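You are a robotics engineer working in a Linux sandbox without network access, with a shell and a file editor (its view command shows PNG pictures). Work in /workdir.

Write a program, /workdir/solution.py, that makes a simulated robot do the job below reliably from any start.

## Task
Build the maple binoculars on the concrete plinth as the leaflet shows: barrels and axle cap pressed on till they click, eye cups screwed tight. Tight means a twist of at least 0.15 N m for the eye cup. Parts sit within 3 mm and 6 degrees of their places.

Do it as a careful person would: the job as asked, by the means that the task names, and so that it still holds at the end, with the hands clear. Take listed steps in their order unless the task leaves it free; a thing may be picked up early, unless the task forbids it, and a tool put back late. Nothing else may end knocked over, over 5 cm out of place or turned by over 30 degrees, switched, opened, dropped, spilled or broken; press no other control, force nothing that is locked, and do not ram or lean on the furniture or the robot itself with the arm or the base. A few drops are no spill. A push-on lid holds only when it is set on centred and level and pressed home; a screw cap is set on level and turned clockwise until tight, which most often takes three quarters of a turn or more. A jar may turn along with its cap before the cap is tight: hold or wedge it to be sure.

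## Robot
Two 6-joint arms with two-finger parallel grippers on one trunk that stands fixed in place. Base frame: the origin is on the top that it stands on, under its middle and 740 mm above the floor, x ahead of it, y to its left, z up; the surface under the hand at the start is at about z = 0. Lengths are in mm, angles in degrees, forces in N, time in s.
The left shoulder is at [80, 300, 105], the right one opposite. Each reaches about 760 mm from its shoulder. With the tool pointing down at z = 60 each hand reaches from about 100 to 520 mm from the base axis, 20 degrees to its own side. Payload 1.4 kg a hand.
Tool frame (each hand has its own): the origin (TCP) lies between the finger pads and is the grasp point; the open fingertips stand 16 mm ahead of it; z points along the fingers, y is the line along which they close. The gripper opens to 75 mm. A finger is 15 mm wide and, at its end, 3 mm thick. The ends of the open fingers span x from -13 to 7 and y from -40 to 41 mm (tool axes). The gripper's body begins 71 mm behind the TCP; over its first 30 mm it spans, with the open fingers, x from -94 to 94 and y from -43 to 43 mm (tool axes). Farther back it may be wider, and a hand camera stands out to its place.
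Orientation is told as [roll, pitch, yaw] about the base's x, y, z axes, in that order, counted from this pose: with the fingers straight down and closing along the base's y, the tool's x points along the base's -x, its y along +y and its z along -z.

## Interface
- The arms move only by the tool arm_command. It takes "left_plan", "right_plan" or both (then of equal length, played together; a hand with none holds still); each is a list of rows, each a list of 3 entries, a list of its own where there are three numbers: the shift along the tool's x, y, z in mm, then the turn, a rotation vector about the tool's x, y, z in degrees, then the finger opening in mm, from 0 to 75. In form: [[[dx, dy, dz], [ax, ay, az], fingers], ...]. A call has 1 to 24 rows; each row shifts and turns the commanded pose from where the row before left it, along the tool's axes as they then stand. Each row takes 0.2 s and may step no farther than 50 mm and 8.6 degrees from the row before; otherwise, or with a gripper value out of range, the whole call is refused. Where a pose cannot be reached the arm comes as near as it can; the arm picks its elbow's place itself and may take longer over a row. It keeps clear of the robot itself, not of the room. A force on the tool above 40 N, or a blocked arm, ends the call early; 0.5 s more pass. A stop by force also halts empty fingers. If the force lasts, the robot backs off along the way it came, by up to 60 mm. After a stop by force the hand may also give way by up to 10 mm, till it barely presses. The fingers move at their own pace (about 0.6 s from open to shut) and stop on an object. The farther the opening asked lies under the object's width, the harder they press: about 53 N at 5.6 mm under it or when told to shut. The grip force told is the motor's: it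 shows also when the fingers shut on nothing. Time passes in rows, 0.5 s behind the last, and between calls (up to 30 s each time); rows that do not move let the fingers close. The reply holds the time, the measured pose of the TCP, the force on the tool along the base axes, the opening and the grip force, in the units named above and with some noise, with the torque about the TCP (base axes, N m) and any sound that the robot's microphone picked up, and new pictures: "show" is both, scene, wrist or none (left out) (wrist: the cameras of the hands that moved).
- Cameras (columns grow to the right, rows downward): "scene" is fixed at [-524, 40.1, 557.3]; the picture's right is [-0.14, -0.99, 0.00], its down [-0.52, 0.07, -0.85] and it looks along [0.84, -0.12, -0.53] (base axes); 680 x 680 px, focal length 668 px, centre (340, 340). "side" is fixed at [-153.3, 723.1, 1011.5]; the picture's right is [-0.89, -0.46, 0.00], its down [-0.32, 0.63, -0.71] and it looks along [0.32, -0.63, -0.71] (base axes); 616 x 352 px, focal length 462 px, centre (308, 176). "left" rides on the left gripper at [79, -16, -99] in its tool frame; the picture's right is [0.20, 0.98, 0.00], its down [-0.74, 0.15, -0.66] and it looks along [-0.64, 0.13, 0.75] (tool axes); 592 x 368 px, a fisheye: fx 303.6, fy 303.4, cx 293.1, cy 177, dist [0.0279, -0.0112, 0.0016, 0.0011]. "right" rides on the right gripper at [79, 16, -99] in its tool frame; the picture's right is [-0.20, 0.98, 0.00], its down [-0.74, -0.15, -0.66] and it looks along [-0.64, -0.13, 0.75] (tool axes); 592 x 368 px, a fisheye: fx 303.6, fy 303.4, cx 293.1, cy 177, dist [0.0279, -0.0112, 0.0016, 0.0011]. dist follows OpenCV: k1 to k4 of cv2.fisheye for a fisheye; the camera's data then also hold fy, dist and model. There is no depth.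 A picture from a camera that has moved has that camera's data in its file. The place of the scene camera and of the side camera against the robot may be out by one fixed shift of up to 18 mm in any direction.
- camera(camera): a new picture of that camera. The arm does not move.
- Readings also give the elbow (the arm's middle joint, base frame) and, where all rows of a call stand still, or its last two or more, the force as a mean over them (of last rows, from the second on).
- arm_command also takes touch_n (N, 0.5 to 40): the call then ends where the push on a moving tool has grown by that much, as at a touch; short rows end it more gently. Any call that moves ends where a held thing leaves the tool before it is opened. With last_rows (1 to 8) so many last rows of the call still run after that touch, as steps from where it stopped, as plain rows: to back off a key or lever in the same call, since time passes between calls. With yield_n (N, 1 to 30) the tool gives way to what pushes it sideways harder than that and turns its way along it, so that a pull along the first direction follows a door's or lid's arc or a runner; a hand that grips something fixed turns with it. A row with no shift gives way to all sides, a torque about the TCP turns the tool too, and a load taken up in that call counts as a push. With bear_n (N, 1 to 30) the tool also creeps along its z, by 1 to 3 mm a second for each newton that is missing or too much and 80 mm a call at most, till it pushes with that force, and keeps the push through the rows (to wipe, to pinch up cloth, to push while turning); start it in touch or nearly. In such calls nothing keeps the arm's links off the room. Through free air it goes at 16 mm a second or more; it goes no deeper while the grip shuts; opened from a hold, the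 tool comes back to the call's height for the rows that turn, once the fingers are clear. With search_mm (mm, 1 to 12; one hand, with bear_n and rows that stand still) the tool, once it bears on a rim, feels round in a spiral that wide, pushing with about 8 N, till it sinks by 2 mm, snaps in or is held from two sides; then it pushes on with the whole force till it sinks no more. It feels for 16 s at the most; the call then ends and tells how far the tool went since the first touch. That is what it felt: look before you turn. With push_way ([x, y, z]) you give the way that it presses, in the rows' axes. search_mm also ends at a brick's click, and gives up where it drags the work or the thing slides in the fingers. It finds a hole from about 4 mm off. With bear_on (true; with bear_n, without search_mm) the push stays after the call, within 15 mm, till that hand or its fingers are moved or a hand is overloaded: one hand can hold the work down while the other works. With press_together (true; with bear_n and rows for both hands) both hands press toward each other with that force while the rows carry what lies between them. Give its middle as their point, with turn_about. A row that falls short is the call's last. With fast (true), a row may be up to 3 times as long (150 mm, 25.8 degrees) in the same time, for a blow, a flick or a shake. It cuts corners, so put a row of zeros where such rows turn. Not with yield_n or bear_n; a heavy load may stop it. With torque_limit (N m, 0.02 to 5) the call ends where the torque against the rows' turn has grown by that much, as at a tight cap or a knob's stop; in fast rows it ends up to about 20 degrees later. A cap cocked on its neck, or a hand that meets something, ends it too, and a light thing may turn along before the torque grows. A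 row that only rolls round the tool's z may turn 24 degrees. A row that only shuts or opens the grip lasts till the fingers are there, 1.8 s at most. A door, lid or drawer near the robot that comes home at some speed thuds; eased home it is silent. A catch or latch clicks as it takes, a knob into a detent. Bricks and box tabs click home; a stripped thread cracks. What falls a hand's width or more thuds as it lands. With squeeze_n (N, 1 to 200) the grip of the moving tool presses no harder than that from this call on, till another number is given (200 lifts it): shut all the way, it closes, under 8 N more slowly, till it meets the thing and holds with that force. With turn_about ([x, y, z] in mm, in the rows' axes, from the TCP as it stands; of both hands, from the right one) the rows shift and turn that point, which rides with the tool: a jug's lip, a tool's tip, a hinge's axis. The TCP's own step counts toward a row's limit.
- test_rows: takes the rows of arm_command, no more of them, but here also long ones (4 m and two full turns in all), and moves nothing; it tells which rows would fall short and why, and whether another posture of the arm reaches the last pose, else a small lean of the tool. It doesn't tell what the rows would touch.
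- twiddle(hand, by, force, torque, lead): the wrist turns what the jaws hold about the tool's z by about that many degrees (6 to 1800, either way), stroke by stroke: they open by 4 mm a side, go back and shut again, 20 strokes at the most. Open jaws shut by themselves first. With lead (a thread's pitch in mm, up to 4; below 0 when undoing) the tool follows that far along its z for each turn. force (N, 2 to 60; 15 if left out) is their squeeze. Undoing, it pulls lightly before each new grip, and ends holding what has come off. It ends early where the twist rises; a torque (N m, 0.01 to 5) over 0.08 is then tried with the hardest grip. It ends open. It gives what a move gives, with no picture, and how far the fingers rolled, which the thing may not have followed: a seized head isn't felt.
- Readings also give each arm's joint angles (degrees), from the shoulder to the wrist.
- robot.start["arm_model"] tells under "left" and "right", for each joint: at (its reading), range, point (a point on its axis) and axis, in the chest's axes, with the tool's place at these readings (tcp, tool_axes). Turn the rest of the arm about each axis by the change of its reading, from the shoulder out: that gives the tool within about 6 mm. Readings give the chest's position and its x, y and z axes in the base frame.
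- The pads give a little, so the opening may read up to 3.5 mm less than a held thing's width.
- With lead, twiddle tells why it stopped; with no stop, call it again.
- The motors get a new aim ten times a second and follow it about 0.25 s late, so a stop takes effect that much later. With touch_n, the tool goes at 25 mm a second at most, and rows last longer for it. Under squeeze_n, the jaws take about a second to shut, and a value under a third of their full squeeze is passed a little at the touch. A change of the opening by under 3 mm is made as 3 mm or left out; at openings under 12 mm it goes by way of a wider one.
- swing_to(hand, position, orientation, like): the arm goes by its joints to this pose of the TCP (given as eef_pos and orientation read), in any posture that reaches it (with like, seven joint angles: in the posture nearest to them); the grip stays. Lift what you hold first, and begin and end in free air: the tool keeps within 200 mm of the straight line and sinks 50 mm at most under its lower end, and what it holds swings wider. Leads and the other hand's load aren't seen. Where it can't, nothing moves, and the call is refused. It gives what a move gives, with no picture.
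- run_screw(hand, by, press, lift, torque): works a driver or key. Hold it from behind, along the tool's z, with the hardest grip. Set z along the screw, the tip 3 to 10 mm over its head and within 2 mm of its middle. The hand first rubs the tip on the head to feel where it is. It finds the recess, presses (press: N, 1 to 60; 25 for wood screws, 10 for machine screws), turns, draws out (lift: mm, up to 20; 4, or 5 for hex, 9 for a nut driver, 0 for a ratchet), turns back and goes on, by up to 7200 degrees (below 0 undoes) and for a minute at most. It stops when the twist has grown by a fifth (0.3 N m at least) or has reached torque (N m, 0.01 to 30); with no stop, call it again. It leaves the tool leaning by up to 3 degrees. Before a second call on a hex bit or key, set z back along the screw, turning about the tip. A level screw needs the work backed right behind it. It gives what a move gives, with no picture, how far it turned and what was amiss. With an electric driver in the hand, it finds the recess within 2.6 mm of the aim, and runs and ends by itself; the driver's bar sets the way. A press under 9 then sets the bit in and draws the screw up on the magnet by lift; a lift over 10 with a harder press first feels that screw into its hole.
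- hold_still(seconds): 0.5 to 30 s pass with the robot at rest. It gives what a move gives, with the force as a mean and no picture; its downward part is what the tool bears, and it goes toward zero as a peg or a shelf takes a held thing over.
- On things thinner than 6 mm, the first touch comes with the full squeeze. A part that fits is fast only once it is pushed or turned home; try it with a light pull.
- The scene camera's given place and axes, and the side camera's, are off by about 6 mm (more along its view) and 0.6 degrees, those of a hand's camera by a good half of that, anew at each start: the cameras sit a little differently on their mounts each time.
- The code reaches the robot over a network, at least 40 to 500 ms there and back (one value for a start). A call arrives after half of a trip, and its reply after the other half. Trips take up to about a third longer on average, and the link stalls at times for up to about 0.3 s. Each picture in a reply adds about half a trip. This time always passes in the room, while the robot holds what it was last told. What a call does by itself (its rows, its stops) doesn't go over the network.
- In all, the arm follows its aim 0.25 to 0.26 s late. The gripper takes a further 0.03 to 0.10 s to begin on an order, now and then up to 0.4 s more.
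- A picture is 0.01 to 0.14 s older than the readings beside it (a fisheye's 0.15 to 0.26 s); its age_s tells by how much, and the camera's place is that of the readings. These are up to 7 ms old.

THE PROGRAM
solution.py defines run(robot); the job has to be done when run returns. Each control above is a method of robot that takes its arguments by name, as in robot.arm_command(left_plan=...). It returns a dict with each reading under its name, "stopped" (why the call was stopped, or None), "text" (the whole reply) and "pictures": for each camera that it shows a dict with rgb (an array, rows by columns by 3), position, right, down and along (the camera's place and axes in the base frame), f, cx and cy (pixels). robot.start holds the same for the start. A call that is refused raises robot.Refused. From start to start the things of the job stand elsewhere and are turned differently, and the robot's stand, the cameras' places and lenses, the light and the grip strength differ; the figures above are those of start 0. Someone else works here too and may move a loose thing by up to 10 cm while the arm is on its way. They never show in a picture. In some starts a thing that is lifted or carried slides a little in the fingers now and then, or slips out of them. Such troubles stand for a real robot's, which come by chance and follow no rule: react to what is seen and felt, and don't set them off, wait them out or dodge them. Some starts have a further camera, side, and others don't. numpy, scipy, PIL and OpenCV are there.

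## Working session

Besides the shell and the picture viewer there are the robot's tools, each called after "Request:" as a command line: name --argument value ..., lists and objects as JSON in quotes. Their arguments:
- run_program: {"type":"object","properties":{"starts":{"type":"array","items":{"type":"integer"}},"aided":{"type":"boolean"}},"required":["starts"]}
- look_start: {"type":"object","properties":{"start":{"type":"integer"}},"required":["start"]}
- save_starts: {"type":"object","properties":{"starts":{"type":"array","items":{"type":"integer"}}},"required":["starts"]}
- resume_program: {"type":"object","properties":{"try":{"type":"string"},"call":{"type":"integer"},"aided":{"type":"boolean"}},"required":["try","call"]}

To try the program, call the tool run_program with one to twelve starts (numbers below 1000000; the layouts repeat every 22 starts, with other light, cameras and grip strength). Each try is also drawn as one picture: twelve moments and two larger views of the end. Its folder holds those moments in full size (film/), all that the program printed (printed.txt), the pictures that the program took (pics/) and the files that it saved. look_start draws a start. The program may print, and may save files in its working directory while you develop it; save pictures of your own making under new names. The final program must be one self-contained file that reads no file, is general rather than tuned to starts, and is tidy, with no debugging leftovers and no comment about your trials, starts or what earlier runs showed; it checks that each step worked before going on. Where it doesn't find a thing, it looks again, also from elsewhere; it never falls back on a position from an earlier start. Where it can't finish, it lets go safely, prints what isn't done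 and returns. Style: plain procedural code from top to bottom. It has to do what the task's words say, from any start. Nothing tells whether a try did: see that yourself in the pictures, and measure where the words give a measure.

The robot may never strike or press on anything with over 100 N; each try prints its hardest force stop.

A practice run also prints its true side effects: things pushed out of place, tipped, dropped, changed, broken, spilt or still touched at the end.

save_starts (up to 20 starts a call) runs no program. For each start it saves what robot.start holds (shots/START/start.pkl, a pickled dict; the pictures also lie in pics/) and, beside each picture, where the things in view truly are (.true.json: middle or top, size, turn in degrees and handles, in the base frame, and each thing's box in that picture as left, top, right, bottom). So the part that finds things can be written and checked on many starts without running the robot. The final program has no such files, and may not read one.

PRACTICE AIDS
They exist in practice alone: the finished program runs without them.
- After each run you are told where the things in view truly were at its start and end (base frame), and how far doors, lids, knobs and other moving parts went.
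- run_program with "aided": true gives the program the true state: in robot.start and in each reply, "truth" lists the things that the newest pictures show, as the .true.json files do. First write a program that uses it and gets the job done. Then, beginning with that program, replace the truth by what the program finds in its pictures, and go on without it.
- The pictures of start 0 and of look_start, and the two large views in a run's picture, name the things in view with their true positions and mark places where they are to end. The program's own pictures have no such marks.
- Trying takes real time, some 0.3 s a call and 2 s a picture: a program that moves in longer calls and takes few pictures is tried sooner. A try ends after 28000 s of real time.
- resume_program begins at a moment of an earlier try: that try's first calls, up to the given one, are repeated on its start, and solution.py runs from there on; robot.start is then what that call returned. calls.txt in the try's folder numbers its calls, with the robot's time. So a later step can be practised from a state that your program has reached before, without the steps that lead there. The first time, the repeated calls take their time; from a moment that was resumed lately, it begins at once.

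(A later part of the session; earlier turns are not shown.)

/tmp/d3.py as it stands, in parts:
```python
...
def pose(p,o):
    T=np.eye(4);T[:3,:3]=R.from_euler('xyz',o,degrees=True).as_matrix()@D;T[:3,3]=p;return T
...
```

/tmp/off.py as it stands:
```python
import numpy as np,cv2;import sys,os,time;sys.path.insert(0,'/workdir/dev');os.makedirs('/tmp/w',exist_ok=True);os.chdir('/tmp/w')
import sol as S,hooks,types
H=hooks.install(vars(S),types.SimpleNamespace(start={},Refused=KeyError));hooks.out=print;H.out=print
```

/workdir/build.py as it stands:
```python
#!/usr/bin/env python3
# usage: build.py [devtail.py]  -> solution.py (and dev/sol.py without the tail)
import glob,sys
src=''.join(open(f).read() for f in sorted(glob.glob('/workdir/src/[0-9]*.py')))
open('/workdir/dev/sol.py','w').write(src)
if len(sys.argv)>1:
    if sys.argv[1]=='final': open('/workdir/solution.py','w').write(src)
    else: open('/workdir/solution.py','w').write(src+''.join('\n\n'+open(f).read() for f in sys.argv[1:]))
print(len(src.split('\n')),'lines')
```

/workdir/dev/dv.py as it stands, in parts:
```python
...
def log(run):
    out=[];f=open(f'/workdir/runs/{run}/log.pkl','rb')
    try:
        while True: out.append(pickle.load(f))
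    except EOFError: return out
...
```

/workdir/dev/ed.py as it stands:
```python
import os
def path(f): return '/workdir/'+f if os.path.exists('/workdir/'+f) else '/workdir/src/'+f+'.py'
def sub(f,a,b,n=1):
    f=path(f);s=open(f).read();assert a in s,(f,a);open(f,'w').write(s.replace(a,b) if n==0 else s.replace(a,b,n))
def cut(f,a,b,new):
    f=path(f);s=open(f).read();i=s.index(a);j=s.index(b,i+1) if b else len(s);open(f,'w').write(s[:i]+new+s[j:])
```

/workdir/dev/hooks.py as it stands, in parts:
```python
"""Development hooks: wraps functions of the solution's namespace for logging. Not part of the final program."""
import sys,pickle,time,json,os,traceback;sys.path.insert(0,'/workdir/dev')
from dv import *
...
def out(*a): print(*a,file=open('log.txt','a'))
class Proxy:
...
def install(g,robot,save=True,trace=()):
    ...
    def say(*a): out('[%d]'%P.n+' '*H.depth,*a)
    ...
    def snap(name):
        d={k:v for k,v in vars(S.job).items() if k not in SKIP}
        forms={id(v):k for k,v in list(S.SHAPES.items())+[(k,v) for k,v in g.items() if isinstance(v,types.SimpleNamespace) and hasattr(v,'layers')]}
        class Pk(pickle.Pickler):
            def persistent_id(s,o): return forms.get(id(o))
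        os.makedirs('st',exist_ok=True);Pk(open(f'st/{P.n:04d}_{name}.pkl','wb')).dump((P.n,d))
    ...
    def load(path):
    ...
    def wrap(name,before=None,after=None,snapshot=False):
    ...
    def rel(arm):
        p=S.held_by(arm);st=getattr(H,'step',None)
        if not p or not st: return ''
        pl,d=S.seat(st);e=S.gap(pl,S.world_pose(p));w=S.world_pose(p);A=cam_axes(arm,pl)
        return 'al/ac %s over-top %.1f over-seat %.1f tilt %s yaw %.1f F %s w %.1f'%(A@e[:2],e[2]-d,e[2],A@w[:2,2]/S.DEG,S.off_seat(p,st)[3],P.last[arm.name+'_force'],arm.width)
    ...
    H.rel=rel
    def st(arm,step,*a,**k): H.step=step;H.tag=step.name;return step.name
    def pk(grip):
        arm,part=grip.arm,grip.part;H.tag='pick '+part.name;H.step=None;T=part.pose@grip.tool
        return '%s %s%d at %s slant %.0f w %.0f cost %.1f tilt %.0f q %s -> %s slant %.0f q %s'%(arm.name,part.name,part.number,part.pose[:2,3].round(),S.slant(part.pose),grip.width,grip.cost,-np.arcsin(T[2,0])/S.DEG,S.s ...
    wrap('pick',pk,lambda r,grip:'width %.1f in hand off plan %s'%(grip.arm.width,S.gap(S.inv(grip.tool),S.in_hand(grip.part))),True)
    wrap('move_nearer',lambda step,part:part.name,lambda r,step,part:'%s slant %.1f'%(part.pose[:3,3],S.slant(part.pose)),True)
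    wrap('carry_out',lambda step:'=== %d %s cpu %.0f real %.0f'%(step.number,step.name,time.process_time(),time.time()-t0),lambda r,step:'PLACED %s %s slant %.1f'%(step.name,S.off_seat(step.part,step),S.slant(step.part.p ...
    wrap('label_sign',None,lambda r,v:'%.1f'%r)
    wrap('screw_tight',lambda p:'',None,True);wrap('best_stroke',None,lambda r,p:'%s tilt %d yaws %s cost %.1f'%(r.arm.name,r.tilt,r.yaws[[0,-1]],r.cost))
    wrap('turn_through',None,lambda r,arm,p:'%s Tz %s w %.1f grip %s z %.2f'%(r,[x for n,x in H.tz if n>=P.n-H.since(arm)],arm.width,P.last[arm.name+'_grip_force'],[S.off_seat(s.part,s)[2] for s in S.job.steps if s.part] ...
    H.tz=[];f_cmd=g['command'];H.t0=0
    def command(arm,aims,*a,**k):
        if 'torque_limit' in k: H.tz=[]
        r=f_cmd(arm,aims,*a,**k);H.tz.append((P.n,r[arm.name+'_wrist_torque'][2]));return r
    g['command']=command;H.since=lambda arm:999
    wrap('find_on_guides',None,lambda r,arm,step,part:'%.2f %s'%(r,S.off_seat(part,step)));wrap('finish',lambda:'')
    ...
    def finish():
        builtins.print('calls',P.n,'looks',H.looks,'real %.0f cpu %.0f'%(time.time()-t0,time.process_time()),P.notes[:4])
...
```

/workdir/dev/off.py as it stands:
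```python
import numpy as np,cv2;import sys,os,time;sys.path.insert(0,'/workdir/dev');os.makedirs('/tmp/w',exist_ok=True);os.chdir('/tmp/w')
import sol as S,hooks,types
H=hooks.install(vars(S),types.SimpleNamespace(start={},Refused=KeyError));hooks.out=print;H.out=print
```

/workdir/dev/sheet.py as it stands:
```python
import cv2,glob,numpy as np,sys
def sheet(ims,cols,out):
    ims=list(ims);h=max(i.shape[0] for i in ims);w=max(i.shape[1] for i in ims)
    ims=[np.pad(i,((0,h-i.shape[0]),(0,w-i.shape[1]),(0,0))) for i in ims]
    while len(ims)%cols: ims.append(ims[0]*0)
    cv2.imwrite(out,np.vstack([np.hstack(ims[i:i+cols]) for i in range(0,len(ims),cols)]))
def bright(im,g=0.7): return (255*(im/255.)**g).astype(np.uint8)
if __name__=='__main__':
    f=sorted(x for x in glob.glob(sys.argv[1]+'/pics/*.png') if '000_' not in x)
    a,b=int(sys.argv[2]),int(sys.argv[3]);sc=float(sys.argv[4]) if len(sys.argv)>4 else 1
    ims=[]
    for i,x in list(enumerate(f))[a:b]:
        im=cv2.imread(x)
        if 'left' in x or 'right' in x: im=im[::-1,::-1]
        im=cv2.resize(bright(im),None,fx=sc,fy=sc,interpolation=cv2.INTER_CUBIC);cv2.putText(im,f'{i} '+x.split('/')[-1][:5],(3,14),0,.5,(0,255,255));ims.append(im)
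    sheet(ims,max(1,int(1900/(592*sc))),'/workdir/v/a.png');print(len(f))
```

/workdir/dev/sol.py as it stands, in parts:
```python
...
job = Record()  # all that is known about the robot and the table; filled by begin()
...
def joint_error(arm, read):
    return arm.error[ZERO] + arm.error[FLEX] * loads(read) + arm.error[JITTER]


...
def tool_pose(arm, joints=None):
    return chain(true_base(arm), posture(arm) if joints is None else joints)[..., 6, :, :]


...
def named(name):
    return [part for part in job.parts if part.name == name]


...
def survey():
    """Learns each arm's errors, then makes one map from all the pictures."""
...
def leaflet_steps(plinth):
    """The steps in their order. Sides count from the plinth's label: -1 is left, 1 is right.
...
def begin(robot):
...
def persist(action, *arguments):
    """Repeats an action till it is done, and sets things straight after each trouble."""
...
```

```bash
cd /workdir; python3 - <<'EOF'
import sys;sys.path.insert(0,'/workdir/dev')
from ed import *
sub('dev/hooks.py',"    wrap('label_sign'","""    wrap('drag_nearer',lambda part:'%s %s'%(part.name,part.pose[:2,3]),lambda r,part:'F %s'%P.last[S.job.working.name+'_force'],True)
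    wrap('best_drag',None,lambda r,part:'%s cost %.0f pinch %s way %s'%(r.arm.name,r.cost,r.pinch[:3,3],r.way));wrap('level_out',None,lambda r,arm,goal:rel(arm))
    wrap('best_move',None,lambda r,step,part:r and 'cost %.1f onward %.1f'%(r.cost,r.onward_cost))
    f_anchor=g['anchor']
    def anchor(arm):
        q=arm.told.copy();st=arm.strain.copy();f_anchor(arm)
        if S.norm(arm.told-q)>.35: say('anchor moved',arm.told-q,'strain',st,'->',arm.strain)
    g['anchor']=anchor
    wrap('label_sign'""")
EOF
cat > dev/t6.py <<'EOF'
def run(robot):
    import sys,time;sys.path.insert(0,'/workdir/dev');import hooks
    H=hooks.install(globals(),robot);H.max_calls=420;H.budget=5
    try:
        begin(H.P);survey();job.steps = leaflet_steps(named("plinth")[0]);persist(prepare);print('prepared')
    except hooks.Budget as e: print(e)
    except Exception: hooks.out(hooks.traceback.format_exc());print(hooks.traceback.format_exc()[-160:])
    H.snap('end');H.finish()
EOF
./build.py dev/t6.py
```

```text
2492 lines
```

Request:
run_program --starts '[24,26,27,28,34,20,22,15]' --aided true

```text
start 24: the program ran to its end; ended at 377 s after 162 calls; force stops 0; side effects: none; picture: runs/035_start24/film.png
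truly, at the start (base frame, mm): concrete plinth middle [259.0, -258.0, 16.0], turned 140.0 degrees; axle bridge middle [440.0, -168.0, 37.0], turned 137.0 degrees; eyepiece yoke middle [413.0, -326.0, 6.0], turned -99.0 degrees; lens hood middle [123.0, -128.0, 17.0], turned -124.0 degrees; objective lens middle [163.0, -11.0, 8.0], turned 131.0 degrees; prism housing middle [314.0, 43.0, 39.0], turned 45.0 degrees; lens hood middle [605.0, -496.0, 17.0], turned 62.0 degrees; objective lens middle [699.0, -513.0, 8.0], turned -18.0 degrees; prism housing middle [611.0, -335.0, 39.0], turned 131.0 degrees; long eyepiece middle [347.0, -13.0, 13.0], turned 164.0 degrees; short eyepiece middle [757.0, -323.0, 7.0], turned 80.0 degrees; dioptre ring middle [546.0, -307.0, 6.0], turned -1.0 degrees; focus ring middle [205.0, 78.0, 7.0], turned 15.0 degrees; maple barrel middle [295.0, -123.0, 24.0], turned 132.0 degrees; eye cup middle [279.0, 200.0, 9.0], turned -178.0 degrees; maple barrel middle [232.0, -409.0, 24.0], turned -20.0 degrees
truly, at the end (base frame, mm): concrete plinth middle [259.0, -258.0, 16.0], turned 140.0 degrees; axle bridge middle [440.0, -168.0, 37.0], turned 137.0 degrees; eyepiece yoke middle [413.0, -326.0, 6.0], turned -99.0 degrees; lens hood middle [123.0, -128.0, 17.0], turned -124.0 degrees; objective lens middle [163.0, -11.0, 8.0], turned 131.0 degrees; prism housing middle [314.0, 43.0, 39.0], turned 45.0 degrees; lens hood middle [591.0, -489.0, 17.0], turned 69.0 degrees; objective lens middle [659.0, -511.0, 8.0], turned 169.0 degrees; prism housing middle [611.0, -335.0, 39.0], turned 131.0 degrees; long eyepiece middle [347.0, -13.0, 13.0], turned 164.0 degrees; short eyepiece middle [761.0, -323.0, 7.0], turned 79.0 degrees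; dioptre ring middle [546.0, -307.0, 6.0], turned -1.0 degrees; focus ring middle [205.0, 78.0, 7.0], turned 15.0 degrees; maple barrel middle [371.0, -645.0, 38.0], turned 169.0 degrees; eye cup middle [279.0, 200.0, 9.0], turned -178.0 degrees; maple barrel middle [232.0, -483.0, 38.0], turned -153.0 degrees
119 Trying again: the short eyepiece is not where it was.
137 Trying again: the short eyepiece is not where it was.
159 Trying again: the short eyepiece is not where it was.
160 Trying again: the short eyepiece is out of reach.
162 Trying again: the short eyepiece is out of reach.
162 dev budget
calls 162 looks 43 real 312 cpu 37 []

start 26: the program ran to its end; ended at 974 s after 422 calls; force stops 0; side effects: none; picture: runs/035_start26/film.png
truly, at the start (base frame, mm): concrete plinth middle [376.0, -221.0, 16.0], turned -45.0 degrees; axle bridge middle [398.0, -21.0, 37.0], turned -60.0 degrees; eyepiece yoke middle [759.0, -472.0, 6.0], turned 163.0 degrees; lens hood middle [534.0, -232.0, 17.0], turned -112.0 degrees; objective lens middle [151.0, -212.0, 8.0], turned -78.0 degrees; prism housing middle [208.0, 0.0, 39.0], turned 61.0 degrees; lens hood middle [588.0, -340.0, 17.0], turned 40.0 degrees; objective lens middle [760.0, -277.0, 8.0], turned -135.0 degrees; prism housing middle [262.0, -299.0, 39.0], turned -179.0 degrees; long eyepiece middle [315.0, -54.0, 13.0], turned -163.0 degrees; dioptre ring middle [450.0, -348.0, 6.0], turned 169.0 degrees; focus ring middle [254.0, -87.0, 7.0], turned 3.0 degrees; maple barrel middle [126.0, 96.0, 24.0], turned 139.0 degrees; eye cup middle [110.0, -7.0, 9.0], turned -71.0 degrees; maple barrel middle [313.0, -371.0, 24.0], turned 53.0 degrees; eye cup middle [490.0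, -296.0, 9.0], turned 120.0 degrees
truly, at the end (base frame, mm): concrete plinth middle [376.0, -221.0, 16.0], turned -45.0 degrees; axle bridge middle [398.0, -21.0, 37.0], turned -60.0 degrees; eyepiece yoke middle [758.0, -467.0, 6.0], turned 158.0 degrees; lens hood middle [534.0, -232.0, 17.0], turned -112.0 degrees; objective lens middle [151.0, -212.0, 8.0], turned -78.0 degrees; prism housing middle [208.0, 0.0, 39.0], turned 61.0 degrees; lens hood middle [588.0, -340.0, 17.0], turned 40.0 degrees; objective lens middle [661.0, -256.0, 8.0], turned -135.0 degrees; prism housing middle [262.0, -299.0, 39.0], turned -179.0 degrees; long eyepiece middle [315.0, -54.0, 13.0], turned -163.0 degrees; short eyepiece middle [585.0, -424.0, 7.0], turned -142.0 degrees; dioptre ring middle [450.0, -348.0, 6.0], turned 169.0 degrees; focus ring middle [254.0, -87.0, 7.0], turned 3.0 degrees; maple barrel middle [132.0, 99.0, 38.0], turned 31.0 degrees; eye cup middle [110.0, -7.0, 9.0], turned -71.0 degrees; maple barrel middle [342.0, -476.0, 38.0], turned -174.0 degrees
422 dev calls
calls 422 looks 91 real 708 cpu 75 []

start 27: the program ran to its end; ended at 281 s after 118 calls; force stops 0; side effects: none; picture: runs/035_start27/film.png
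truly, at the start (base frame, mm): concrete plinth middle [359.0, -176.0, 16.0], turned -121.0 degrees; axle bridge middle [446.0, -51.0, 37.0], turned 128.0 degrees; eyepiece yoke middle [461.0, -230.0, 6.0], turned 55.0 degrees; lens hood middle [323.0, 192.0, 17.0], turned -96.0 degrees; objective lens middle [226.0, 29.0, 8.0], turned 18.0 degrees; prism housing middle [131.0, 80.0, 39.0], turned 70.0 degrees; lens hood middle [396.0, -549.0, 17.0], turned 10.0 degrees; objective lens middle [493.0, -432.0, 8.0], turned -20.0 degrees; prism housing middle [574.0, -237.0, 39.0], turned 32.0 degrees; long eyepiece middle [322.0, 41.0, 13.0], turned 84.0 degrees; short eyepiece middle [625.0, -411.0, 7.0], turned 65.0 degrees; dioptre ring middle [507.0, -330.0, 6.0], turned 138.0 degrees; focus ring middle [244.0, -307.0, 7.0], turned -56.0 degrees; maple barrel middle [260.0, -88.0, 24.0], turned 110.0 degrees; eye cup middle [124.0, -135.0, 9.0], turned 175.0 degrees; maple barrel middle [344.0, -380.0, 24.0], turned -61.0 degrees
truly, at the end (base frame, mm): concrete plinth middle [359.0, -176.0, 16.0], turned -121.0 degrees; axle bridge middle [406.0, -15.0, 37.0], turned 128.0 degrees; eyepiece yoke middle [463.0, -227.0, 6.0], turned 56.0 degrees; lens hood middle [323.0, 192.0, 17.0], turned -96.0 degrees; objective lens middle [226.0, 29.0, 8.0], turned 18.0 degrees; prism housing middle [131.0, 80.0, 39.0], turned 70.0 degrees; lens hood middle [396.0, -549.0, 17.0], turned 10.0 degrees; objective lens middle [493.0, -432.0, 8.0], turned -20.0 degrees; prism housing middle [574.0, -237.0, 39.0], turned 32.0 degrees; long eyepiece middle [322.0, 41.0, 13.0], turned 84.0 degrees; short eyepiece middle [625.0, -411.0, 7.0], turned 65.0 degrees; dioptre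 ring middle [507.0, -330.0, 6.0], turned 138.0 degrees; focus ring middle [244.0, -307.0, 7.0], turned -56.0 degrees; maple barrel middle [257.0, -82.0, 38.0], turned 172.0 degrees; eye cup middle [124.0, -135.0, 9.0], turned 175.0 degrees; maple barrel middle [387.0, -289.0, 24.0], turned -21.0 degrees
79 Trying again: the right arm was stopped on its way.
81 Trying again: the barrel has slipped out.
95 Trying again: the right arm was stopped on its way.
97 Trying again: the barrel has slipped out.
118 Trying again: the hand does not get round the barrel.
118 dev budget
calls 118 looks 29 real 266 cpu 29 ['#79 stopped in row 11 (right hand): the held thing left the tool; the ', '#95 stopped in row 6 (right hand): the held thing left the tool; the c']

start 28: the program ran to its end; ended at 205 s after 92 calls; force stops 0; side effects: none; picture: runs/035_start28/film.png
truly, at the start (base frame, mm): concrete plinth middle [372.0, -174.0, 16.0], turned -44.0 degrees; axle bridge middle [471.0, -102.0, 37.0], turned 117.0 degrees; eyepiece yoke middle [589.0, -241.0, 6.0], turned 37.0 degrees; lens hood middle [245.0, -81.0, 17.0], turned -60.0 degrees; objective lens middle [276.0, 92.0, 8.0], turned -25.0 degrees; prism housing middle [84.0, 91.0, 39.0], turned -100.0 degrees; lens hood middle [243.0, -328.0, 17.0], turned -111.0 degrees; objective lens middle [652.0, -428.0, 8.0], turned 111.0 degrees; prism housing middle [742.0, -455.0, 39.0], turned -62.0 degrees; long eyepiece middle [318.0, 45.0, 13.0], turned 167.0 degrees; short eyepiece middle [503.0, -474.0, 7.0], turned -33.0 degrees; dioptre ring middle [277.0, -399.0, 6.0], turned 88.0 degrees; focus ring middle [274.0, -10.0, 7.0], turned 25.0 degrees; maple barrel middle [127.0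, -23.0, 24.0], turned -160.0 degrees; eye cup middle [86.0, -110.0, 9.0], turned 103.0 degrees; maple barrel middle [165.0, -257.0, 24.0], turned 149.0 degrees
truly, at the end (base frame, mm): concrete plinth middle [372.0, -174.0, 16.0], turned -44.0 degrees; axle bridge middle [471.0, -102.0, 37.0], turned 117.0 degrees; eyepiece yoke middle [589.0, -241.0, 6.0], turned 37.0 degrees; lens hood middle [245.0, -81.0, 17.0], turned -60.0 degrees; objective lens middle [276.0, 92.0, 8.0], turned -25.0 degrees; prism housing middle [84.0, 91.0, 39.0], turned -100.0 degrees; lens hood middle [243.0, -328.0, 17.0], turned -111.0 degrees; objective lens middle [652.0, -428.0, 8.0], turned 111.0 degrees; prism housing middle [742.0, -455.0, 39.0], turned -62.0 degrees; long eyepiece middle [318.0, 45.0, 13.0], turned 167.0 degrees; short eyepiece middle [503.0, -474.0, 7.0], turned -33.0 degrees; dioptre ring middle [277.0, -399.0, 6.0], turned 88.0 degrees; focus ring middle [274.0, -10.0, 7.0], turned 25.0 degrees; maple barrel middle [174.0, 94.0, 38.0], turned 77.0 degrees; eye cup middle [86.0, -110.0, 9.0], turned 103.0 degrees; maple barrel middle [317.0, -509.0, 38.0], turned 48.0 degrees
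92 prepared
calls 92 looks 24 real 218 cpu 21 []

start 34: the program ran to its end; ended at 333 s after 148 calls; force stops 0; side effects: none; picture: runs/035_start34/film.png
truly, at the start (base frame, mm): concrete plinth middle [365.0, -215.0, 16.0], turned -45.0 degrees; axle bridge middle [277.0, 183.0, 37.0], turned -3.0 degrees; eyepiece yoke middle [507.0, -106.0, 6.0], turned -54.0 degrees; lens hood middle [336.0, -358.0, 17.0], turned -69.0 degrees; objective lens middle [86.0, -48.0, 8.0], turned -149.0 degrees; prism housing middle [231.0, 27.0, 39.0], turned -98.0 degrees; lens hood middle [717.0, -470.0, 17.0], turned 3.0 degrees; objective lens middle [585.0, -214.0, 8.0], turned -21.0 degrees; prism housing middle [531.0, -372.0, 39.0], turned 134.0 degrees; long eyepiece middle [170.0, 130.0, 13.0], turned 63.0 degrees; short eyepiece middle [405.0, -438.0, 7.0], turned -157.0 degrees; dioptre ring middle [286.0, -264.0, 6.0], turned 49.0 degrees; focus ring middle [427.0, -107.0, 7.0], turned -24.0 degrees; maple barrel middle [279.0, -71.0, 24.0], turned -87.0 degrees; eye cup middle [158.0, -176.0, 9.0], turned -15.0 degrees; maple barrel middle [377.0, -3.0, 24.0], turned 77.0 degrees
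truly, at the end (base frame, mm): concrete plinth middle [365.0, -215.0, 16.0], turned -45.0 degrees; axle bridge middle [277.0, 183.0, 37.0], turned -3.0 degrees; eyepiece yoke middle [507.0, -106.0, 6.0], turned -54.0 degrees; lens hood middle [336.0, -358.0, 17.0], turned -69.0 degrees; objective lens middle [86.0, -48.0, 8.0], turned -149.0 degrees; prism housing middle [231.0, 27.0, 39.0], turned -98.0 degrees; lens hood middle [659.0, -451.0, 17.0], turned 2.0 degrees; objective lens middle [585.0, -214.0, 8.0], turned -21.0 degrees; prism housing middle [531.0, -372.0, 39.0], turned 134.0 degrees; long eyepiece middle [170.0, 130.0, 13.0], turned 63.0 degrees; short eyepiece middle [405.0, -438.0, 7.0], turned -157.0 degrees; dioptre ring middle [286.0, -264.0, 6.0], turned 49.0 degrees; focus ring middle [427.0, -107.0, 7.0], turned -24.0 degrees; maple barrel middle [283.0, -500.0, 38.0], turned -157.0 degrees; eye cup middle [158.0, -176.0, 9.0], turned -15.0 degrees; maple barrel middle [335.0, -39.0, 38.0], turned -136.0 degrees
141 Trying again: the right arm was stopped on its way.
143 Trying again: the eye cup has slipped out.
146 Trying again: index 0 is out of bounds for axis 0 with size 0.
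147 Trying again: index 0 is out of bounds for axis 0 with size 0.
148 Trying again: index 0 is out of bounds for axis 0 with size 0.
148 dev budget
calls 148 looks 35 real 290 cpu 36 ['#141 stopped in row 9 (right hand): the held thing left the tool; the ']

start 20: the program ran to its end; ended at 975 s after 426 calls; force stops 0; side effects: none; picture: runs/035_start20/film.png
truly, at the start (base frame, mm): concrete plinth middle [365.0, -215.0, 16.0], turned -45.0 degrees; axle bridge middle [351.0, -18.0, 37.0], turned -26.0 degrees; eyepiece yoke middle [684.0, -511.0, 6.0], turned 117.0 degrees; lens hood middle [186.0, -202.0, 17.0], turned 100.0 degrees; objective lens middle [198.0, 201.0, 8.0], turned -12.0 degrees; prism housing middle [173.0, -17.0, 39.0], turned -160.0 degrees; lens hood middle [668.0, -297.0, 17.0], turned -41.0 degrees; objective lens middle [535.0, -257.0, 8.0], turned 13.0 degrees; prism housing middle [551.0, -373.0, 39.0], turned 106.0 degrees; long eyepiece middle [258.0, 82.0, 13.0], turned 102.0 degrees; short eyepiece middle [415.0, -140.0, 7.0], turned -148.0 degrees; dioptre ring middle [518.0, -188.0, 6.0], turned 143.0 degrees; focus ring middle [134.0, 64.0, 7.0], turned -127.0 degrees; maple barrel middle [282.0, -328.0, 24.0], turned -144.0 degrees; eye cup middle [114.0, -129.0, 9.0], turned 122.0 degrees; maple barrel middle [418.0, -375.0, 24.0], turned 31.0 degrees
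truly, at the end (base frame, mm): concrete plinth middle [365.0, -215.0, 16.0], turned -45.0 degrees; axle bridge middle [351.0, -18.0, 37.0], turned -26.0 degrees; eyepiece yoke middle [682.0, -507.0, 6.0], turned 113.0 degrees; lens hood middle [186.0, -202.0, 17.0], turned 100.0 degrees; objective lens middle [198.0, 201.0, 8.0], turned -12.0 degrees; prism housing middle [173.0, -17.0, 39.0], turned -160.0 degrees; lens hood middle [668.0, -297.0, 17.0], turned -41.0 degrees; objective lens middle [535.0, -257.0, 8.0], turned 13.0 degrees; prism housing middle [551.0, -373.0, 39.0], turned 106.0 degrees; long eyepiece middle [258.0, 82.0, 13.0], turned 102.0 degrees; short eyepiece middle [415.0, -140.0, 7.0], turned -148.0 degrees; dioptre ring middle [518.0, -188.0, 6.0], turned 143.0 degrees; focus ring middle [134.0, 64.0, 7.0], turned -127.0 degrees; maple barrel middle [249.0, -460.0, 38.0], turned -150.0 degrees; eye cup middle [114.0, -129.0, 9.0], turned 122.0 degrees; maple barrel middle [436.0, -442.0, 38.0], turned 161.0 degrees
426 dev calls
calls 426 looks 95 real 702 cpu 73 []

start 22: the program ran to its end; ended at 340 s after 163 calls; force stops 0; side effects: none; picture: runs/035_start22/film.png
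truly, at the start (base frame, mm): concrete plinth middle [227.0, -72.0, 16.0], turned 133.0 degrees; axle bridge middle [331.0, -27.0, 37.0], turned 118.0 degrees; eyepiece yoke middle [378.0, -261.0, 6.0], turned 28.0 degrees; lens hood middle [64.0, -147.0, 17.0], turned 147.0 degrees; objective lens middle [195.0, 225.0, 8.0], turned -170.0 degrees; prism housing middle [111.0, 93.0, 39.0], turned 2.0 degrees; lens hood middle [280.0, -325.0, 17.0], turned -99.0 degrees; objective lens middle [231.0, -438.0, 8.0], turned 91.0 degrees; prism housing middle [718.0, -339.0, 39.0], turned -155.0 degrees; long eyepiece middle [94.0, -82.0, 13.0], turned 119.0 degrees; short eyepiece middle [495.0, -250.0, 7.0], turned 10.0 degrees; dioptre ring middle [553.0, -333.0, 6.0], turned -95.0 degrees; focus ring middle [233.0, 161.0, 7.0], turned 14.0 degrees; maple barrel middle [181.0, -192.0, 24.0], turned 156.0 degrees; eye cup middle [-13.0, 186.0, 9.0], turned -147.0 degrees; maple barrel middle [703.0, -218.0, 24.0], turned 10.0 degrees
truly, at the end (base frame, mm): concrete plinth middle [227.0, -72.0, 16.0], turned 133.0 degrees; axle bridge middle [331.0, -27.0, 37.0], turned 118.0 degrees; eyepiece yoke middle [378.0, -261.0, 6.0], turned 28.0 degrees; lens hood middle [64.0, -147.0, 17.0], turned 147.0 degrees; objective lens middle [195.0, 225.0, 8.0], turned -170.0 degrees; prism housing middle [111.0, 93.0, 39.0], turned 2.0 degrees; lens hood middle [280.0, -325.0, 17.0], turned -99.0 degrees; objective lens middle [231.0, -438.0, 8.0], turned 91.0 degrees; prism housing middle [476.0, -157.0, 39.0], turned -174.0 degrees; long eyepiece middle [94.0, -82.0, 13.0], turned 119.0 degrees; short eyepiece middle [495.0, -250.0, 7.0], turned 10.0 degrees; dioptre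 ring middle [553.0, -333.0, 6.0], turned -95.0 degrees; focus ring middle [233.0, 161.0, 7.0], turned 14.0 degrees; maple barrel middle [471.0, -405.0, 38.0], turned 100.0 degrees; eye cup middle [-13.0, 186.0, 9.0], turned -147.0 degrees; maple barrel middle [376.0, -525.0, 38.0], turned -139.0 degrees
163 prepared
calls 163 looks 44 real 331 cpu 29 []

start 15: the program ran to its end; ended at 296 s after 138 calls; force stops 0; side effects: none; picture: runs/035_start15/film.png
truly, at the start (base frame, mm): concrete plinth middle [265.0, -117.0, 16.0], turned -44.0 degrees; axle bridge middle [277.0, 23.0, 37.0], turned -45.0 degrees; eyepiece yoke middle [428.0, -248.0, 6.0], turned -146.0 degrees; lens hood middle [218.0, -294.0, 17.0], turned -111.0 degrees; objective lens middle [119.0, 178.0, 8.0], turned 84.0 degrees; prism housing middle [75.0, -112.0, 39.0], turned -22.0 degrees; lens hood middle [153.0, -234.0, 17.0], turned -43.0 degrees; objective lens middle [436.0, -385.0, 8.0], turned -101.0 degrees; prism housing middle [610.0, -278.0, 39.0], turned -95.0 degrees; long eyepiece middle [344.0, 46.0, 13.0], turned 22.0 degrees; short eyepiece middle [280.0, -343.0, 7.0], turned -152.0 degrees; dioptre ring middle [355.0, -82.0, 6.0], turned -18.0 degrees; focus ring middle [382.0, 1.0, 7.0], turned 105.0 degrees; maple barrel middle [183.0, 106.0, 24.0], turned -80.0 degrees; eye cup middle [163.0, -9.0, 9.0], turned 123.0 degrees; maple barrel middle [431.0, -524.0, 24.0], turned -115.0 degrees
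truly, at the end (base frame, mm): concrete plinth middle [265.0, -117.0, 16.0], turned -44.0 degrees; axle bridge middle [277.0, 23.0, 37.0], turned -45.0 degrees; eyepiece yoke middle [181.0, 144.0, 6.0], turned -97.0 degrees; lens hood middle [218.0, -294.0, 17.0], turned -111.0 degrees; objective lens middle [102.0, 73.0, 8.0], turned 99.0 degrees; prism housing middle [75.0, -112.0, 39.0], turned -22.0 degrees; lens hood middle [153.0, -234.0, 17.0], turned -43.0 degrees; objective lens middle [436.0, -385.0, 8.0], turned -101.0 degrees; prism housing middle [610.0, -278.0, 39.0], turned -95.0 degrees; long eyepiece middle [344.0, 46.0, 13.0], turned 22.0 degrees; short eyepiece middle [280.0, -343.0, 7.0], turned -152.0 degrees; dioptre ring middle [355.0, -82.0, 6.0], turned -18.0 degrees; focus ring middle [382.0, 1.0, 7.0], turned 105.0 degrees; maple barrel middle [322.0, -507.0, 38.0], turned -150.0 degrees; eye cup middle [163.0, -9.0, 9.0], turned 123.0 degrees; maple barrel middle [410.0, -602.0, 38.0], turned -177.0 degrees
138 prepared
calls 138 looks 36 real 302 cpu 28 []
```

```bash
cd /workdir/runs; f(){ grep -v "stops so far" $1/log.txt | grep -v "^    [0-9]" | awk -v a=$2 -v b=$3 '{n=$1; gsub(/[^0-9]/,"",n); if(substr($1,1,1)=="[") cur=n+0; if(cur>=a&&cur<=b) print}' | cut -c1-190; }; f 035_start24 75 140; echo; f 035_start20 95 140
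```

```text
[76]  look r 18 HELD 95% step [ 0.31  0.06 -0.39 -0.1   1.14  0.19] bar7:95 cap16:80
[80]  look r 18  
[80] move_nearer -> [ 339.56 -572.4     0.04] slant 0.0
[80] move_nearer barrel
[80]  best_move -> cost 11.8 onward 3.3
[80]  pick right barrel11 at [ 207. -397.] slant 101 w 56 cost 11.8 tilt -22 q [-27.  19. 113.  71.   3.  -7.] -> [ 260. -480.   13.] slant 28 q [-64.   4. 129.  50. -50. -94.]
[83]   look r 18  pli0:100 bar11:90
[85]   look r 18  pli0:100 bar11:94
[86]   settle 0 steps [-0.26 -0.28  0.14 -0.13 -0.45 -0.07] -> [-0.26 -0.28  0.14 -0.13 -0.45 -0.07] 0.4
[88]   look r 18  pli0:100 bar11:91
[90]  pick -> width 55.0 in hand off plan [ 0.16 -1.32  0.16  0.13 -0.26 -0.44]
[92]  look r 18 HELD 91% step [-0.11 -0.07  0.23  0.   -0.01 -0.01] pli0:77 bar11:92
[95]  look r 18 HELD 89% step [-0.11 -0.03  0.17 -0.01  0.12  0.03] pli0:81 bar11:89
[99]  look r 18  pli0:88 bar11:97
[99] move_nearer -> [ 244.5  -483.81    0.03] slant 0.0
[99] move_nearer short eyepiece
[99]  best_move -> None
[99]  drag_nearer short eyepiece [ 770.37 -320.11]
[99]   best_drag -> right cost 43 pinch [ 760.37 -319.83   19.76] way [-0.89  0.45  0.  ]
[103]   look r 18  hou10:99
[106]   look r 18  hou10:89 eye17:94
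[109]   settle 2 steps [ 6.87 -1.35 -3.73  0.06 -0.66 -0.34] -> [-0.33  0.79 -1.3   0.75  1.48  0.59] 0.8
[111]   anchor moved [ 0.13 -0.05  0.23 -0.21  0.16  0.02] strain [ 0.79 -1.79  1.78  0.64  0.36  1.09] -> [-0.17 -0.7   1.04 -0.67 -0.19 -0.07]
[112]  drag_nearer -> F [0.0, -0.5, -1.6]
[112] move_nearer -> [ 770.49 -320.1    -0.06] slant 0.0
[112] search ['short eyepiece']
[114]  look r 18  
[114] move_nearer short eyepiece
[114]  best_move -> None
[114]  drag_nearer short eyepiece [ 760.87 -315.31]
[114]   best_drag -> right cost 27 pinch [ 763.94 -320.85   29.69] way [-0.89  0.45  0.  ]
[117]   look r 18  hou10:98
[119]   look r 18  eye17:95
[119] PRINT Trying again: the short eyepiece is not where it was.
[120] move_nearer short eyepiece
[120]  best_move -> None
[120]  drag_nearer short eyepiece [ 772.54 -320.35]
[120]   best_drag -> right cost 45 pinch [ 759.54 -319.98   19.81] way [-0.89  0.45  0.  ]
[121]   anchor moved [ 0.01 -0.3   0.46 -0.17 -0.   -0.  ] strain [-0.03 -0.52  0.29 -0.28 -0.09 -0.06] -> [-0.07 -0.54  1.26 -0.7  -0.06 -0.02]
[123]   look r 18  hou10:98
[125]   look r 18  hou10:94 eye17:96
[127]   settle 1 steps [ 6.22 -0.24 -6.75 -0.05 -0.07 -0.26] -> [ 1.01 -0.34  1.26 -0.12  1.22 -0.26] 0.8
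[129]   anchor moved [ 0.16 -0.07  0.25 -0.23  0.02  0.02] strain [ 0.89 -1.77  2.04  0.67  0.13  1.05] -> [-0.14 -0.41  0.85 -0.36 -0.06 -0.1 ]
[130]  drag_nearer -> F [1.5, 0.3, 0.7]
[130] move_nearer -> [ 772.24 -320.03   -0.01] slant 0.1
[130] search ['short eyepiece']
[132]  look r 18  
[132] move_nearer short eyepiece
[132]  best_move -> None
[132]  drag_nearer short eyepiece [ 768.12 -326.54]
[132]   best_drag -> right cost 26 pinch [ 763.38 -320.71   29.72] way [-0.89  0.45  0.  ]
[134]   look r 18  hou10:97
[137]   look r 18  hou10:100 eye17:93
[137] PRINT Trying again: the short eyepiece is not where it was.
[138] move_nearer short eyepiece
[138]  best_move -> None
[138]  drag_nearer short eyepiece [ 772.51 -320.98]
[138]   best_drag -> right cost 45 pinch [ 759.51 -320.6    19.81] way [-0.89  0.45  0.  ]
[140]   look r 18  hou10:96

[95]  look r 18  
[95] move_nearer yoke
[95]  best_move -> None
[95]  drag_nearer yoke [ 679.92 -517.43]
[95]   best_drag -> right cost 4 pinch [ 701.62 -525.05   17.01] way [-0.94  0.33  0.  ]
[97]   look r 18  
[100]   look r 18  yok9:93
[104]   settle 3 steps [  3.02  -1.24 -10.57   0.1    0.24  -0.15] -> [-0.81  0.94 -2.91  0.51  0.58  0.44] 1.2
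[107]  drag_nearer -> F [0.7, -0.1, -0.7]
[107] move_nearer -> [ 679.44 -518.16   -0.01] slant 0.1
[107] search ['yoke']
[109]  look r 18  
[109] move_nearer yoke
[109]  best_move -> None
[109]  drag_nearer yoke [ 680.19 -517.42]
[109]   best_drag -> right cost 4 pinch [ 701.89 -525.03   17.01] way [-0.94  0.33  0.  ]
[111]   look r 18  
[114]   look r 18  yok9:95
[118]   settle 3 steps [  4.24   2.11 -11.28   0.38   0.14   0.34] -> [ 0.69 -0.85  2.99 -0.45  0.47 -0.4 ] 1.2
[121]  drag_nearer -> F [0.1, 0.4, -0.3]
[121] move_nearer -> [ 679.93 -517.23   -0.01] slant 0.1
[121] search ['yoke']
[123]  look r 18  
[123] move_nearer yoke
[123]  best_move -> None
[123]  drag_nearer yoke [ 679.65 -517.67]
[123]   best_drag -> right cost 4 pinch [ 701.35 -525.29   17.01] way [-0.94  0.33  0.  ]
[126]   look r 18  
[128]   look r 18  yok9:93
[133]   settle 4 steps [  2.38  -2.5  -11.37   0.14  -0.03  -0.09] -> [ 1.2  -0.47  1.64  0.13 -0.18  0.43] 0.9
[136]  drag_nearer -> F [2.8, -0.3, 0.0]
[136] move_nearer -> [ 678.87 -517.93    0.02] slant 0.1
[136] search ['yoke']
[138]  look r 18  
[138] move_nearer yoke
[138]  best_move -> None
[138]  drag_nearer yoke [ 679.47 -517.01]
[138]   best_drag -> right cost 3 pinch [ 701.17 -524.62   17.02] way [-0.94  0.33  0.  ]
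[140]   look r 18  
```

```bash
cd /workdir; cat /tmp/q.py; cat > /tmp/dg.py <<'EOF'
exec(open('/tmp/off.py').read())
from dv import *
run,a,b=sys.argv[1],int(sys.argv[2]),int(sys.argv[3])
H.load(run+'/st/'+[f for f in sorted(os.listdir(f'/workdir/runs/{run}/st')) if int(f[:4])<=b+8][-1]);arm=S.job.arms['right']
for n,c,kw,r in log(run):
    if a<=n<=b and 'right_joint angles' in r:
        q=np.delete(r['right_joint angles'],2)-[0,0,0,0,90,0];T=S.tool_pose(arm,q+S.joint_error(arm,q))@S.PINCH
        print(n,c,len(kw.get('right_plan',[])),'pinch',T[:3,3],'q',q,'F',r['right_force'],'w',r['right_gripper_width'],r['stopped'] or '')
EOF
python3 /tmp/dg.py 035_start20 98 108;python3 /tmp/dg.py 035_start24 104 113; python3 /tmp/dg.py 035_start34 85 110; grep -n -A8 "drag_nearer lens" runs/035_start34/log.txt | cut -c1-170
```

```text
import sys;sys.path.insert(0,'/workdir/dev')
from dv import *
def rows(run,a,b,arm='right'):
    for n,name,kw,r in log(run):
        if a<=n<=b and name!='camera': print(n,name[:5],len(kw.get(arm+'_plan',[])),r[arm+'_eef_pos'],r[arm+'_orientation'],'F',r[arm+'_force'],'T',r[arm+'_wrist_torque'],'q',np.delete(r[arm+'_joint angles'],2),r[arm+'_gripper_width'],r.get('heard') or '',str(r['stopped'] or '')[:50],[k for k in r if 'reach' in k or 'lean' in k] or '')
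def tr(run,n,*names):
    t=pickle.load(open('/workdir/runs/%s/ov/%04d.pkl'%(run,n),'rb'))['truth']
    print(n,[(x['name'],x['centre'],x['yaw'],x['tilt']) for x in t if any(k in x['name'] for k in names)])
98 swing_to 0 pinch [ 660.19 -508.43  127.83] q [-23.5  43.   61.4  26.9  -3.4  88.3] F [-3.2, 1.2, -2.1] w 39.8 
99 arm_command 14 pinch [ 696.99 -524.72   33.71] q [-23.5  58.   55.5  17.9  -3.1  88.3] F [-2.0, -0.7, -1.7] w 39.8 
101 arm_command 2 pinch [ 697.05 -524.41   33.78] q [-23.5  58.   55.5  17.9  -3.2  88.3] F [-4.3, 2.4, -2.5] w 0.0 
102 arm_command 4 pinch [ 698.94 -524.18   17.52] q [-23.4  59.8  55.5  16.5  -3.1  88.3] F [-2.7, 1.1, -1.6] w 0.0 
103 arm_command 5 pinch [ 704.04 -528.41   33.61] q [-23.4  59.3  54.1  16.5  -2.5  88.6] F [4.8, -3.2, 1.4] w 0.0 
104 arm_command 4 pinch [ 700.74 -526.96   26.06] q [-23.4  59.3  55.1  16.5  -2.5  88.6] F [-4.5, 2.6, -1.5] w 0.0 
105 arm_command 24 pinch [ 634.55 -502.18    6.69] q [-24.   44.8  85.1   3.6  -3.5  87.4] F [10.9, -3.2, -0.7] w 0.0 
106 swing_to 0 pinch [ 635.41 -500.23    6.04] q [-23.8  44.9  85.1   3.5  -3.5  87.5] F [-3.5, 1.2, -0.2] w 0.0 
107 arm_command 15 pinch [ 593.37 -484.83  121.83] q [-24.1  26.6  88.1  17.9  -3.8  86.8] F [0.7, -0.1, -0.7] w 0.0 
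108 arm_command 13 pinch [ 612.34 -455.34  126.12] q [-18.9  33.9  70.1  29.6  -2.8  43.7] F [-3.0, 1.0, -2.3] w 75.0 
104 swing_to 0 pinch [ 715.16 -316.35  122.9 ] q [  3.9  49.2  51.9  33.6   6.1 -84.3] F [10.5, 0.4, 2.8] w 40.0 
105 arm_command 14 pinch [ 755.54 -319.47   29.48] q [  3.5  66.2  40.7  28.3   6.1 -84.6] F [1.3, 1.3, -0.2] w 40.0 
107 arm_command 2 pinch [ 755.22 -319.48   30.19] q [  3.5  65.9  41.2  28.    6.1 -84.6] F [9.5, 0.8, 0.2] w 0.0 
108 arm_command 4 pinch [ 763.23 -319.05   29.52] q [  3.6  66.9  41.1  24.8   6.5 -84.6] F [4.1, 0.2, 1.0] w 0.0 
109 arm_command 5 pinch [ 762.42 -320.59   27.68] q [  3.7  67.1  41.1  24.8   7.4 -84.5] F [-0.3, 0.0, -0.5] w 0.0 
110 arm_command 24 pinch [ 697.5  -293.56    6.14] q [  6.9  51.6  73.3  11.7   9.  -81.5] F [12.8, 0.5, 0.8] w 0.0 
111 swing_to 0 pinch [ 697.52 -296.09    5.77] q [  6.7  51.6  73.5  11.4   9.1 -81.6] F [11.8, 1.0, -1.7] w 0.0 
112 arm_command 15 pinch [ 648.96 -295.    117.32] q [  7.4  33.1  79.5  23.7   9.7 -81. ] F [0.0, -0.5, -1.6] w 0.0 
113 arm_command 17 pinch [ 578.93 -302.9   123.25] q [  4.1  41.5  49.1  66.5   4.5 -39.5] F [0.8, -0.4, -0.8] w 74.8 
85 arm_command 13 pinch [ 212.87 -300.67  156.78] q [  0.6 -20.7 111.3  84.2   1.8   0.4] F [-0.7, -0.6, -0.1] w 67.0 
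86 swing_to 0 pinch [ 212.87 -300.67  156.78] q [  0.6 -20.7 111.3  84.2   1.8   0.4] F [0.7, 0.1, -0.2] w 67.0 
87 arm_command 0 pinch [ 212.87 -300.67  156.78] q [  0.6 -20.7 111.3  84.2   1.8   0.4] F [-0.2, -0.1, -0.6] w 67.0 
88 arm_command 0 pinch [ 212.87 -300.67  156.78] q [  0.6 -20.7 111.3  84.2   1.8   0.4] F [0.1, 0.0, -0.4] w 67.0 
90 arm_command 0 pinch [ 212.87 -300.67  156.78] q [  0.6 -20.7 111.3  84.2   1.8   0.4] F [0.7, -1.0, -0.7] w 67.0 
92 arm_command 0 pinch [ 212.87 -300.67  156.78] q [  0.6 -20.7 111.3  84.2   1.8   0.4] F [-0.2, 0.1, 0.1] w 67.0 
93 swing_to 0 pinch [ 212.87 -300.67  156.78] q [  0.6 -20.7 111.3  84.2   1.8   0.4] F [0.5, 0.6, 0.4] w 67.0 
94 arm_command 0 pinch [ 212.87 -300.67  156.78] q [  0.6 -20.7 111.3  84.2   1.8   0.4] F [-0.6, 0.3, 0.7] w 67.0 
95 arm_command 0 pinch [ 212.87 -300.67  156.78] q [  0.6 -20.7 111.3  84.2   1.8   0.4] F [-0.5, -0.2, -0.1] w 67.0 
97 arm_command 0 pinch [ 212.87 -300.67  156.78] q [  0.6 -20.7 111.3  84.2   1.8   0.4] F [0.0, 0.1, -0.4] w 67.0 
98 arm_command 0 pinch [ 212.87 -300.67  156.78] q [  0.6 -20.7 111.3  84.2   1.8   0.4] F [0.3, 0.6, 0.5] w 67.0 
100 swing_to 0 pinch [ 212.87 -300.67  156.78] q [  0.6 -20.7 111.3  84.2   1.8   0.4] F [-0.5, -0.5, 0.0] w 67.0 
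101 arm_command 0 pinch [ 212.87 -300.67  156.78] q [  0.6 -20.7 111.3  84.2   1.8   0.4] F [0.3, -0.3, 0.0] w 67.0 
103 arm_command 0 pinch [ 212.87 -300.67  156.78] q [  0.6 -20.7 111.3  84.2   1.8   0.4] F [-0.1, -0.8, -1.0] w 67.0 
104 arm_command 0 pinch [ 212.87 -300.67  156.78] q [  0.6 -20.7 111.3  84.2   1.8   0.4] F [0.1, -0.4, 0.1] w 67.0 
105 arm_command 0 pinch [ 212.87 -300.67  156.78] q [  0.6 -20.7 111.3  84.2   1.8   0.4] F [0.4, 0.1, 0.4] w 67.0 
106 arm_command 0 pinch [ 212.87 -300.67  156.78] q [  0.6 -20.7 111.3  84.2   1.8   0.4] F [-0.3, -1.2, -0.2] w 67.0 
107 arm_command 0 pinch [ 212.87 -300.67  156.78] q [  0.6 -20.7 111.3  84.2   1.8   0.4] F [-0.2, -0.1, -0.4] w 67.0 
109 swing_to 0 pinch [ 212.87 -300.67  156.78] q [  0.6 -20.7 111.3  84.2   1.8   0.4] F [-0.1, -0.5, 0.8] w 67.0 
110 arm_command 0 pinch [ 212.87 -300.67  156.78] q [  0.6 -20.7 111.3  84.2   1.8   0.4] F [0.5, 0.4, -1.4] w 67.0 
38:[39]  drag_nearer lens hood [ 717.29 -474.65]
39-[39]   best_drag -> right cost 6 pinch [ 739.56 -480.56   38.92] way [-0.97  0.26  0.  ]
40-[42]   look r 18  
41-[45]   look r 18  hoo12:77
42-[47]   settle 1 steps [  3.53   1.98 -10.81  -0.25   0.1    0.2 ] -> [ 0.29  1.17 -2.14 -0.75  0.7  -0.44] 1.0
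43-[51]  drag_nearer -> F [0.2, -0.8, 0.0]
44-[51] move_nearer -> [ 716.95 -474.57   -0.03] slant 0.1
45-[51] search ['lens hood']
46-[54]  look r 18  
```

```bash
cd /workdir; python3 - <<'EOF'
import sys;sys.path.insert(0,'/workdir/dev')
from dv import *
ims=[cv2.imread(f) for f in ['runs/035_start24/ov/0103.jpg','runs/035_start24/ov/0106.jpg','runs/035_start24/ov/0114.jpg','runs/035_start20/ov/0100.jpg']]
import glob
fs=sorted(glob.glob('runs/035_start26/ov/*.jpg'));ims+=[cv2.imread(fs[-2]),cv2.imread(fs[-3])]
sheet(ims,2,'v/a.png')
EOF
grep -E "best_drag|drag_nearer [a-z]|PRINT" runs/035_start26/log.txt | head -24 | cut -c1-150; grep -E "best_drag|drag_nearer [a-z]" runs/035_start24/log.txt | head -6
```

```text
[38]  drag_nearer lens [ 759.75 -282.96]
[38]   best_drag -> right cost 47 pinch [ 761.75 -282.91   21.  ] way [-0.66  0.75  0.  ]
[56]  drag_nearer lens [ 750.16 -280.4 ]
[56]   best_drag -> right cost 38 pinch [ 761.16 -280.08   21.  ] way [-0.66  0.75  0.  ]
[69]  drag_nearer lens [ 711.   -236.16]
[69]   best_drag -> right cost 43 pinch [ 704.03 -236.84   21.  ] way [-0.86 -0.51  0.  ]
[137]  drag_nearer yoke [ 756.64 -479.71]
[137]   best_drag -> right cost 67 pinch [ 752.77 -478.71   16.94] way [-0.97  0.25  0.  ]
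[155]  drag_nearer yoke [ 753.99 -477.93]
[155]   best_drag -> right cost 64 pinch [ 753.02 -477.68   16.98] way [-0.97  0.25  0.  ]
[169]  drag_nearer yoke [ 754.02 -478.17]
[169]   best_drag -> right cost 64 pinch [ 753.05 -477.93   16.99] way [-0.97  0.25  0.  ]
[182]  drag_nearer yoke [ 755.31 -477.97]
[182]   best_drag -> right cost 68 pinch [ 754.34 -477.72   16.98] way [-0.97  0.25  0.  ]
[199]  drag_nearer yoke [ 755.2  -476.93]
[199]   best_drag -> right cost 69 pinch [ 751.33 -475.95   16.98] way [-0.98 -0.19  0.  ]
[216]  drag_nearer yoke [ 755.64 -476.8 ]
[216]   best_drag -> right cost 70 pinch [ 751.76 -475.81   17.  ] way [-0.98 -0.19  0.  ]
[230]  drag_nearer yoke [ 755.22 -477.61]
[230]   best_drag -> right cost 68 pinch [ 754.25 -477.36   17.  ] way [-0.97  0.25  0.  ]
[244]  drag_nearer yoke [ 755.31 -477.01]
[244]   best_drag -> right cost 70 pinch [ 751.43 -476.03   16.98] way [-0.98 -0.19  0.  ]
[260]  drag_nearer yoke [ 755.59 -475.41]
[260]   best_drag -> right cost 70 pinch [ 751.71 -474.43   16.98] way [-0.98 -0.19  0.  ]
[41]  drag_nearer lens [ 715.02 -508.07]
[41]   best_drag -> right cost 55 pinch [ 699.77 -503.23   20.99] way [-0.74  0.68  0.  ]
[99]  drag_nearer short eyepiece [ 770.37 -320.11]
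[99]   best_drag -> right cost 43 pinch [ 760.37 -319.83   19.76] way [-0.89  0.45  0.  ]
[114]  drag_nearer short eyepiece [ 760.87 -315.31]
[114]   best_drag -> right cost 27 pinch [ 763.94 -320.85   29.69] way [-0.89  0.45  0.  ]
```

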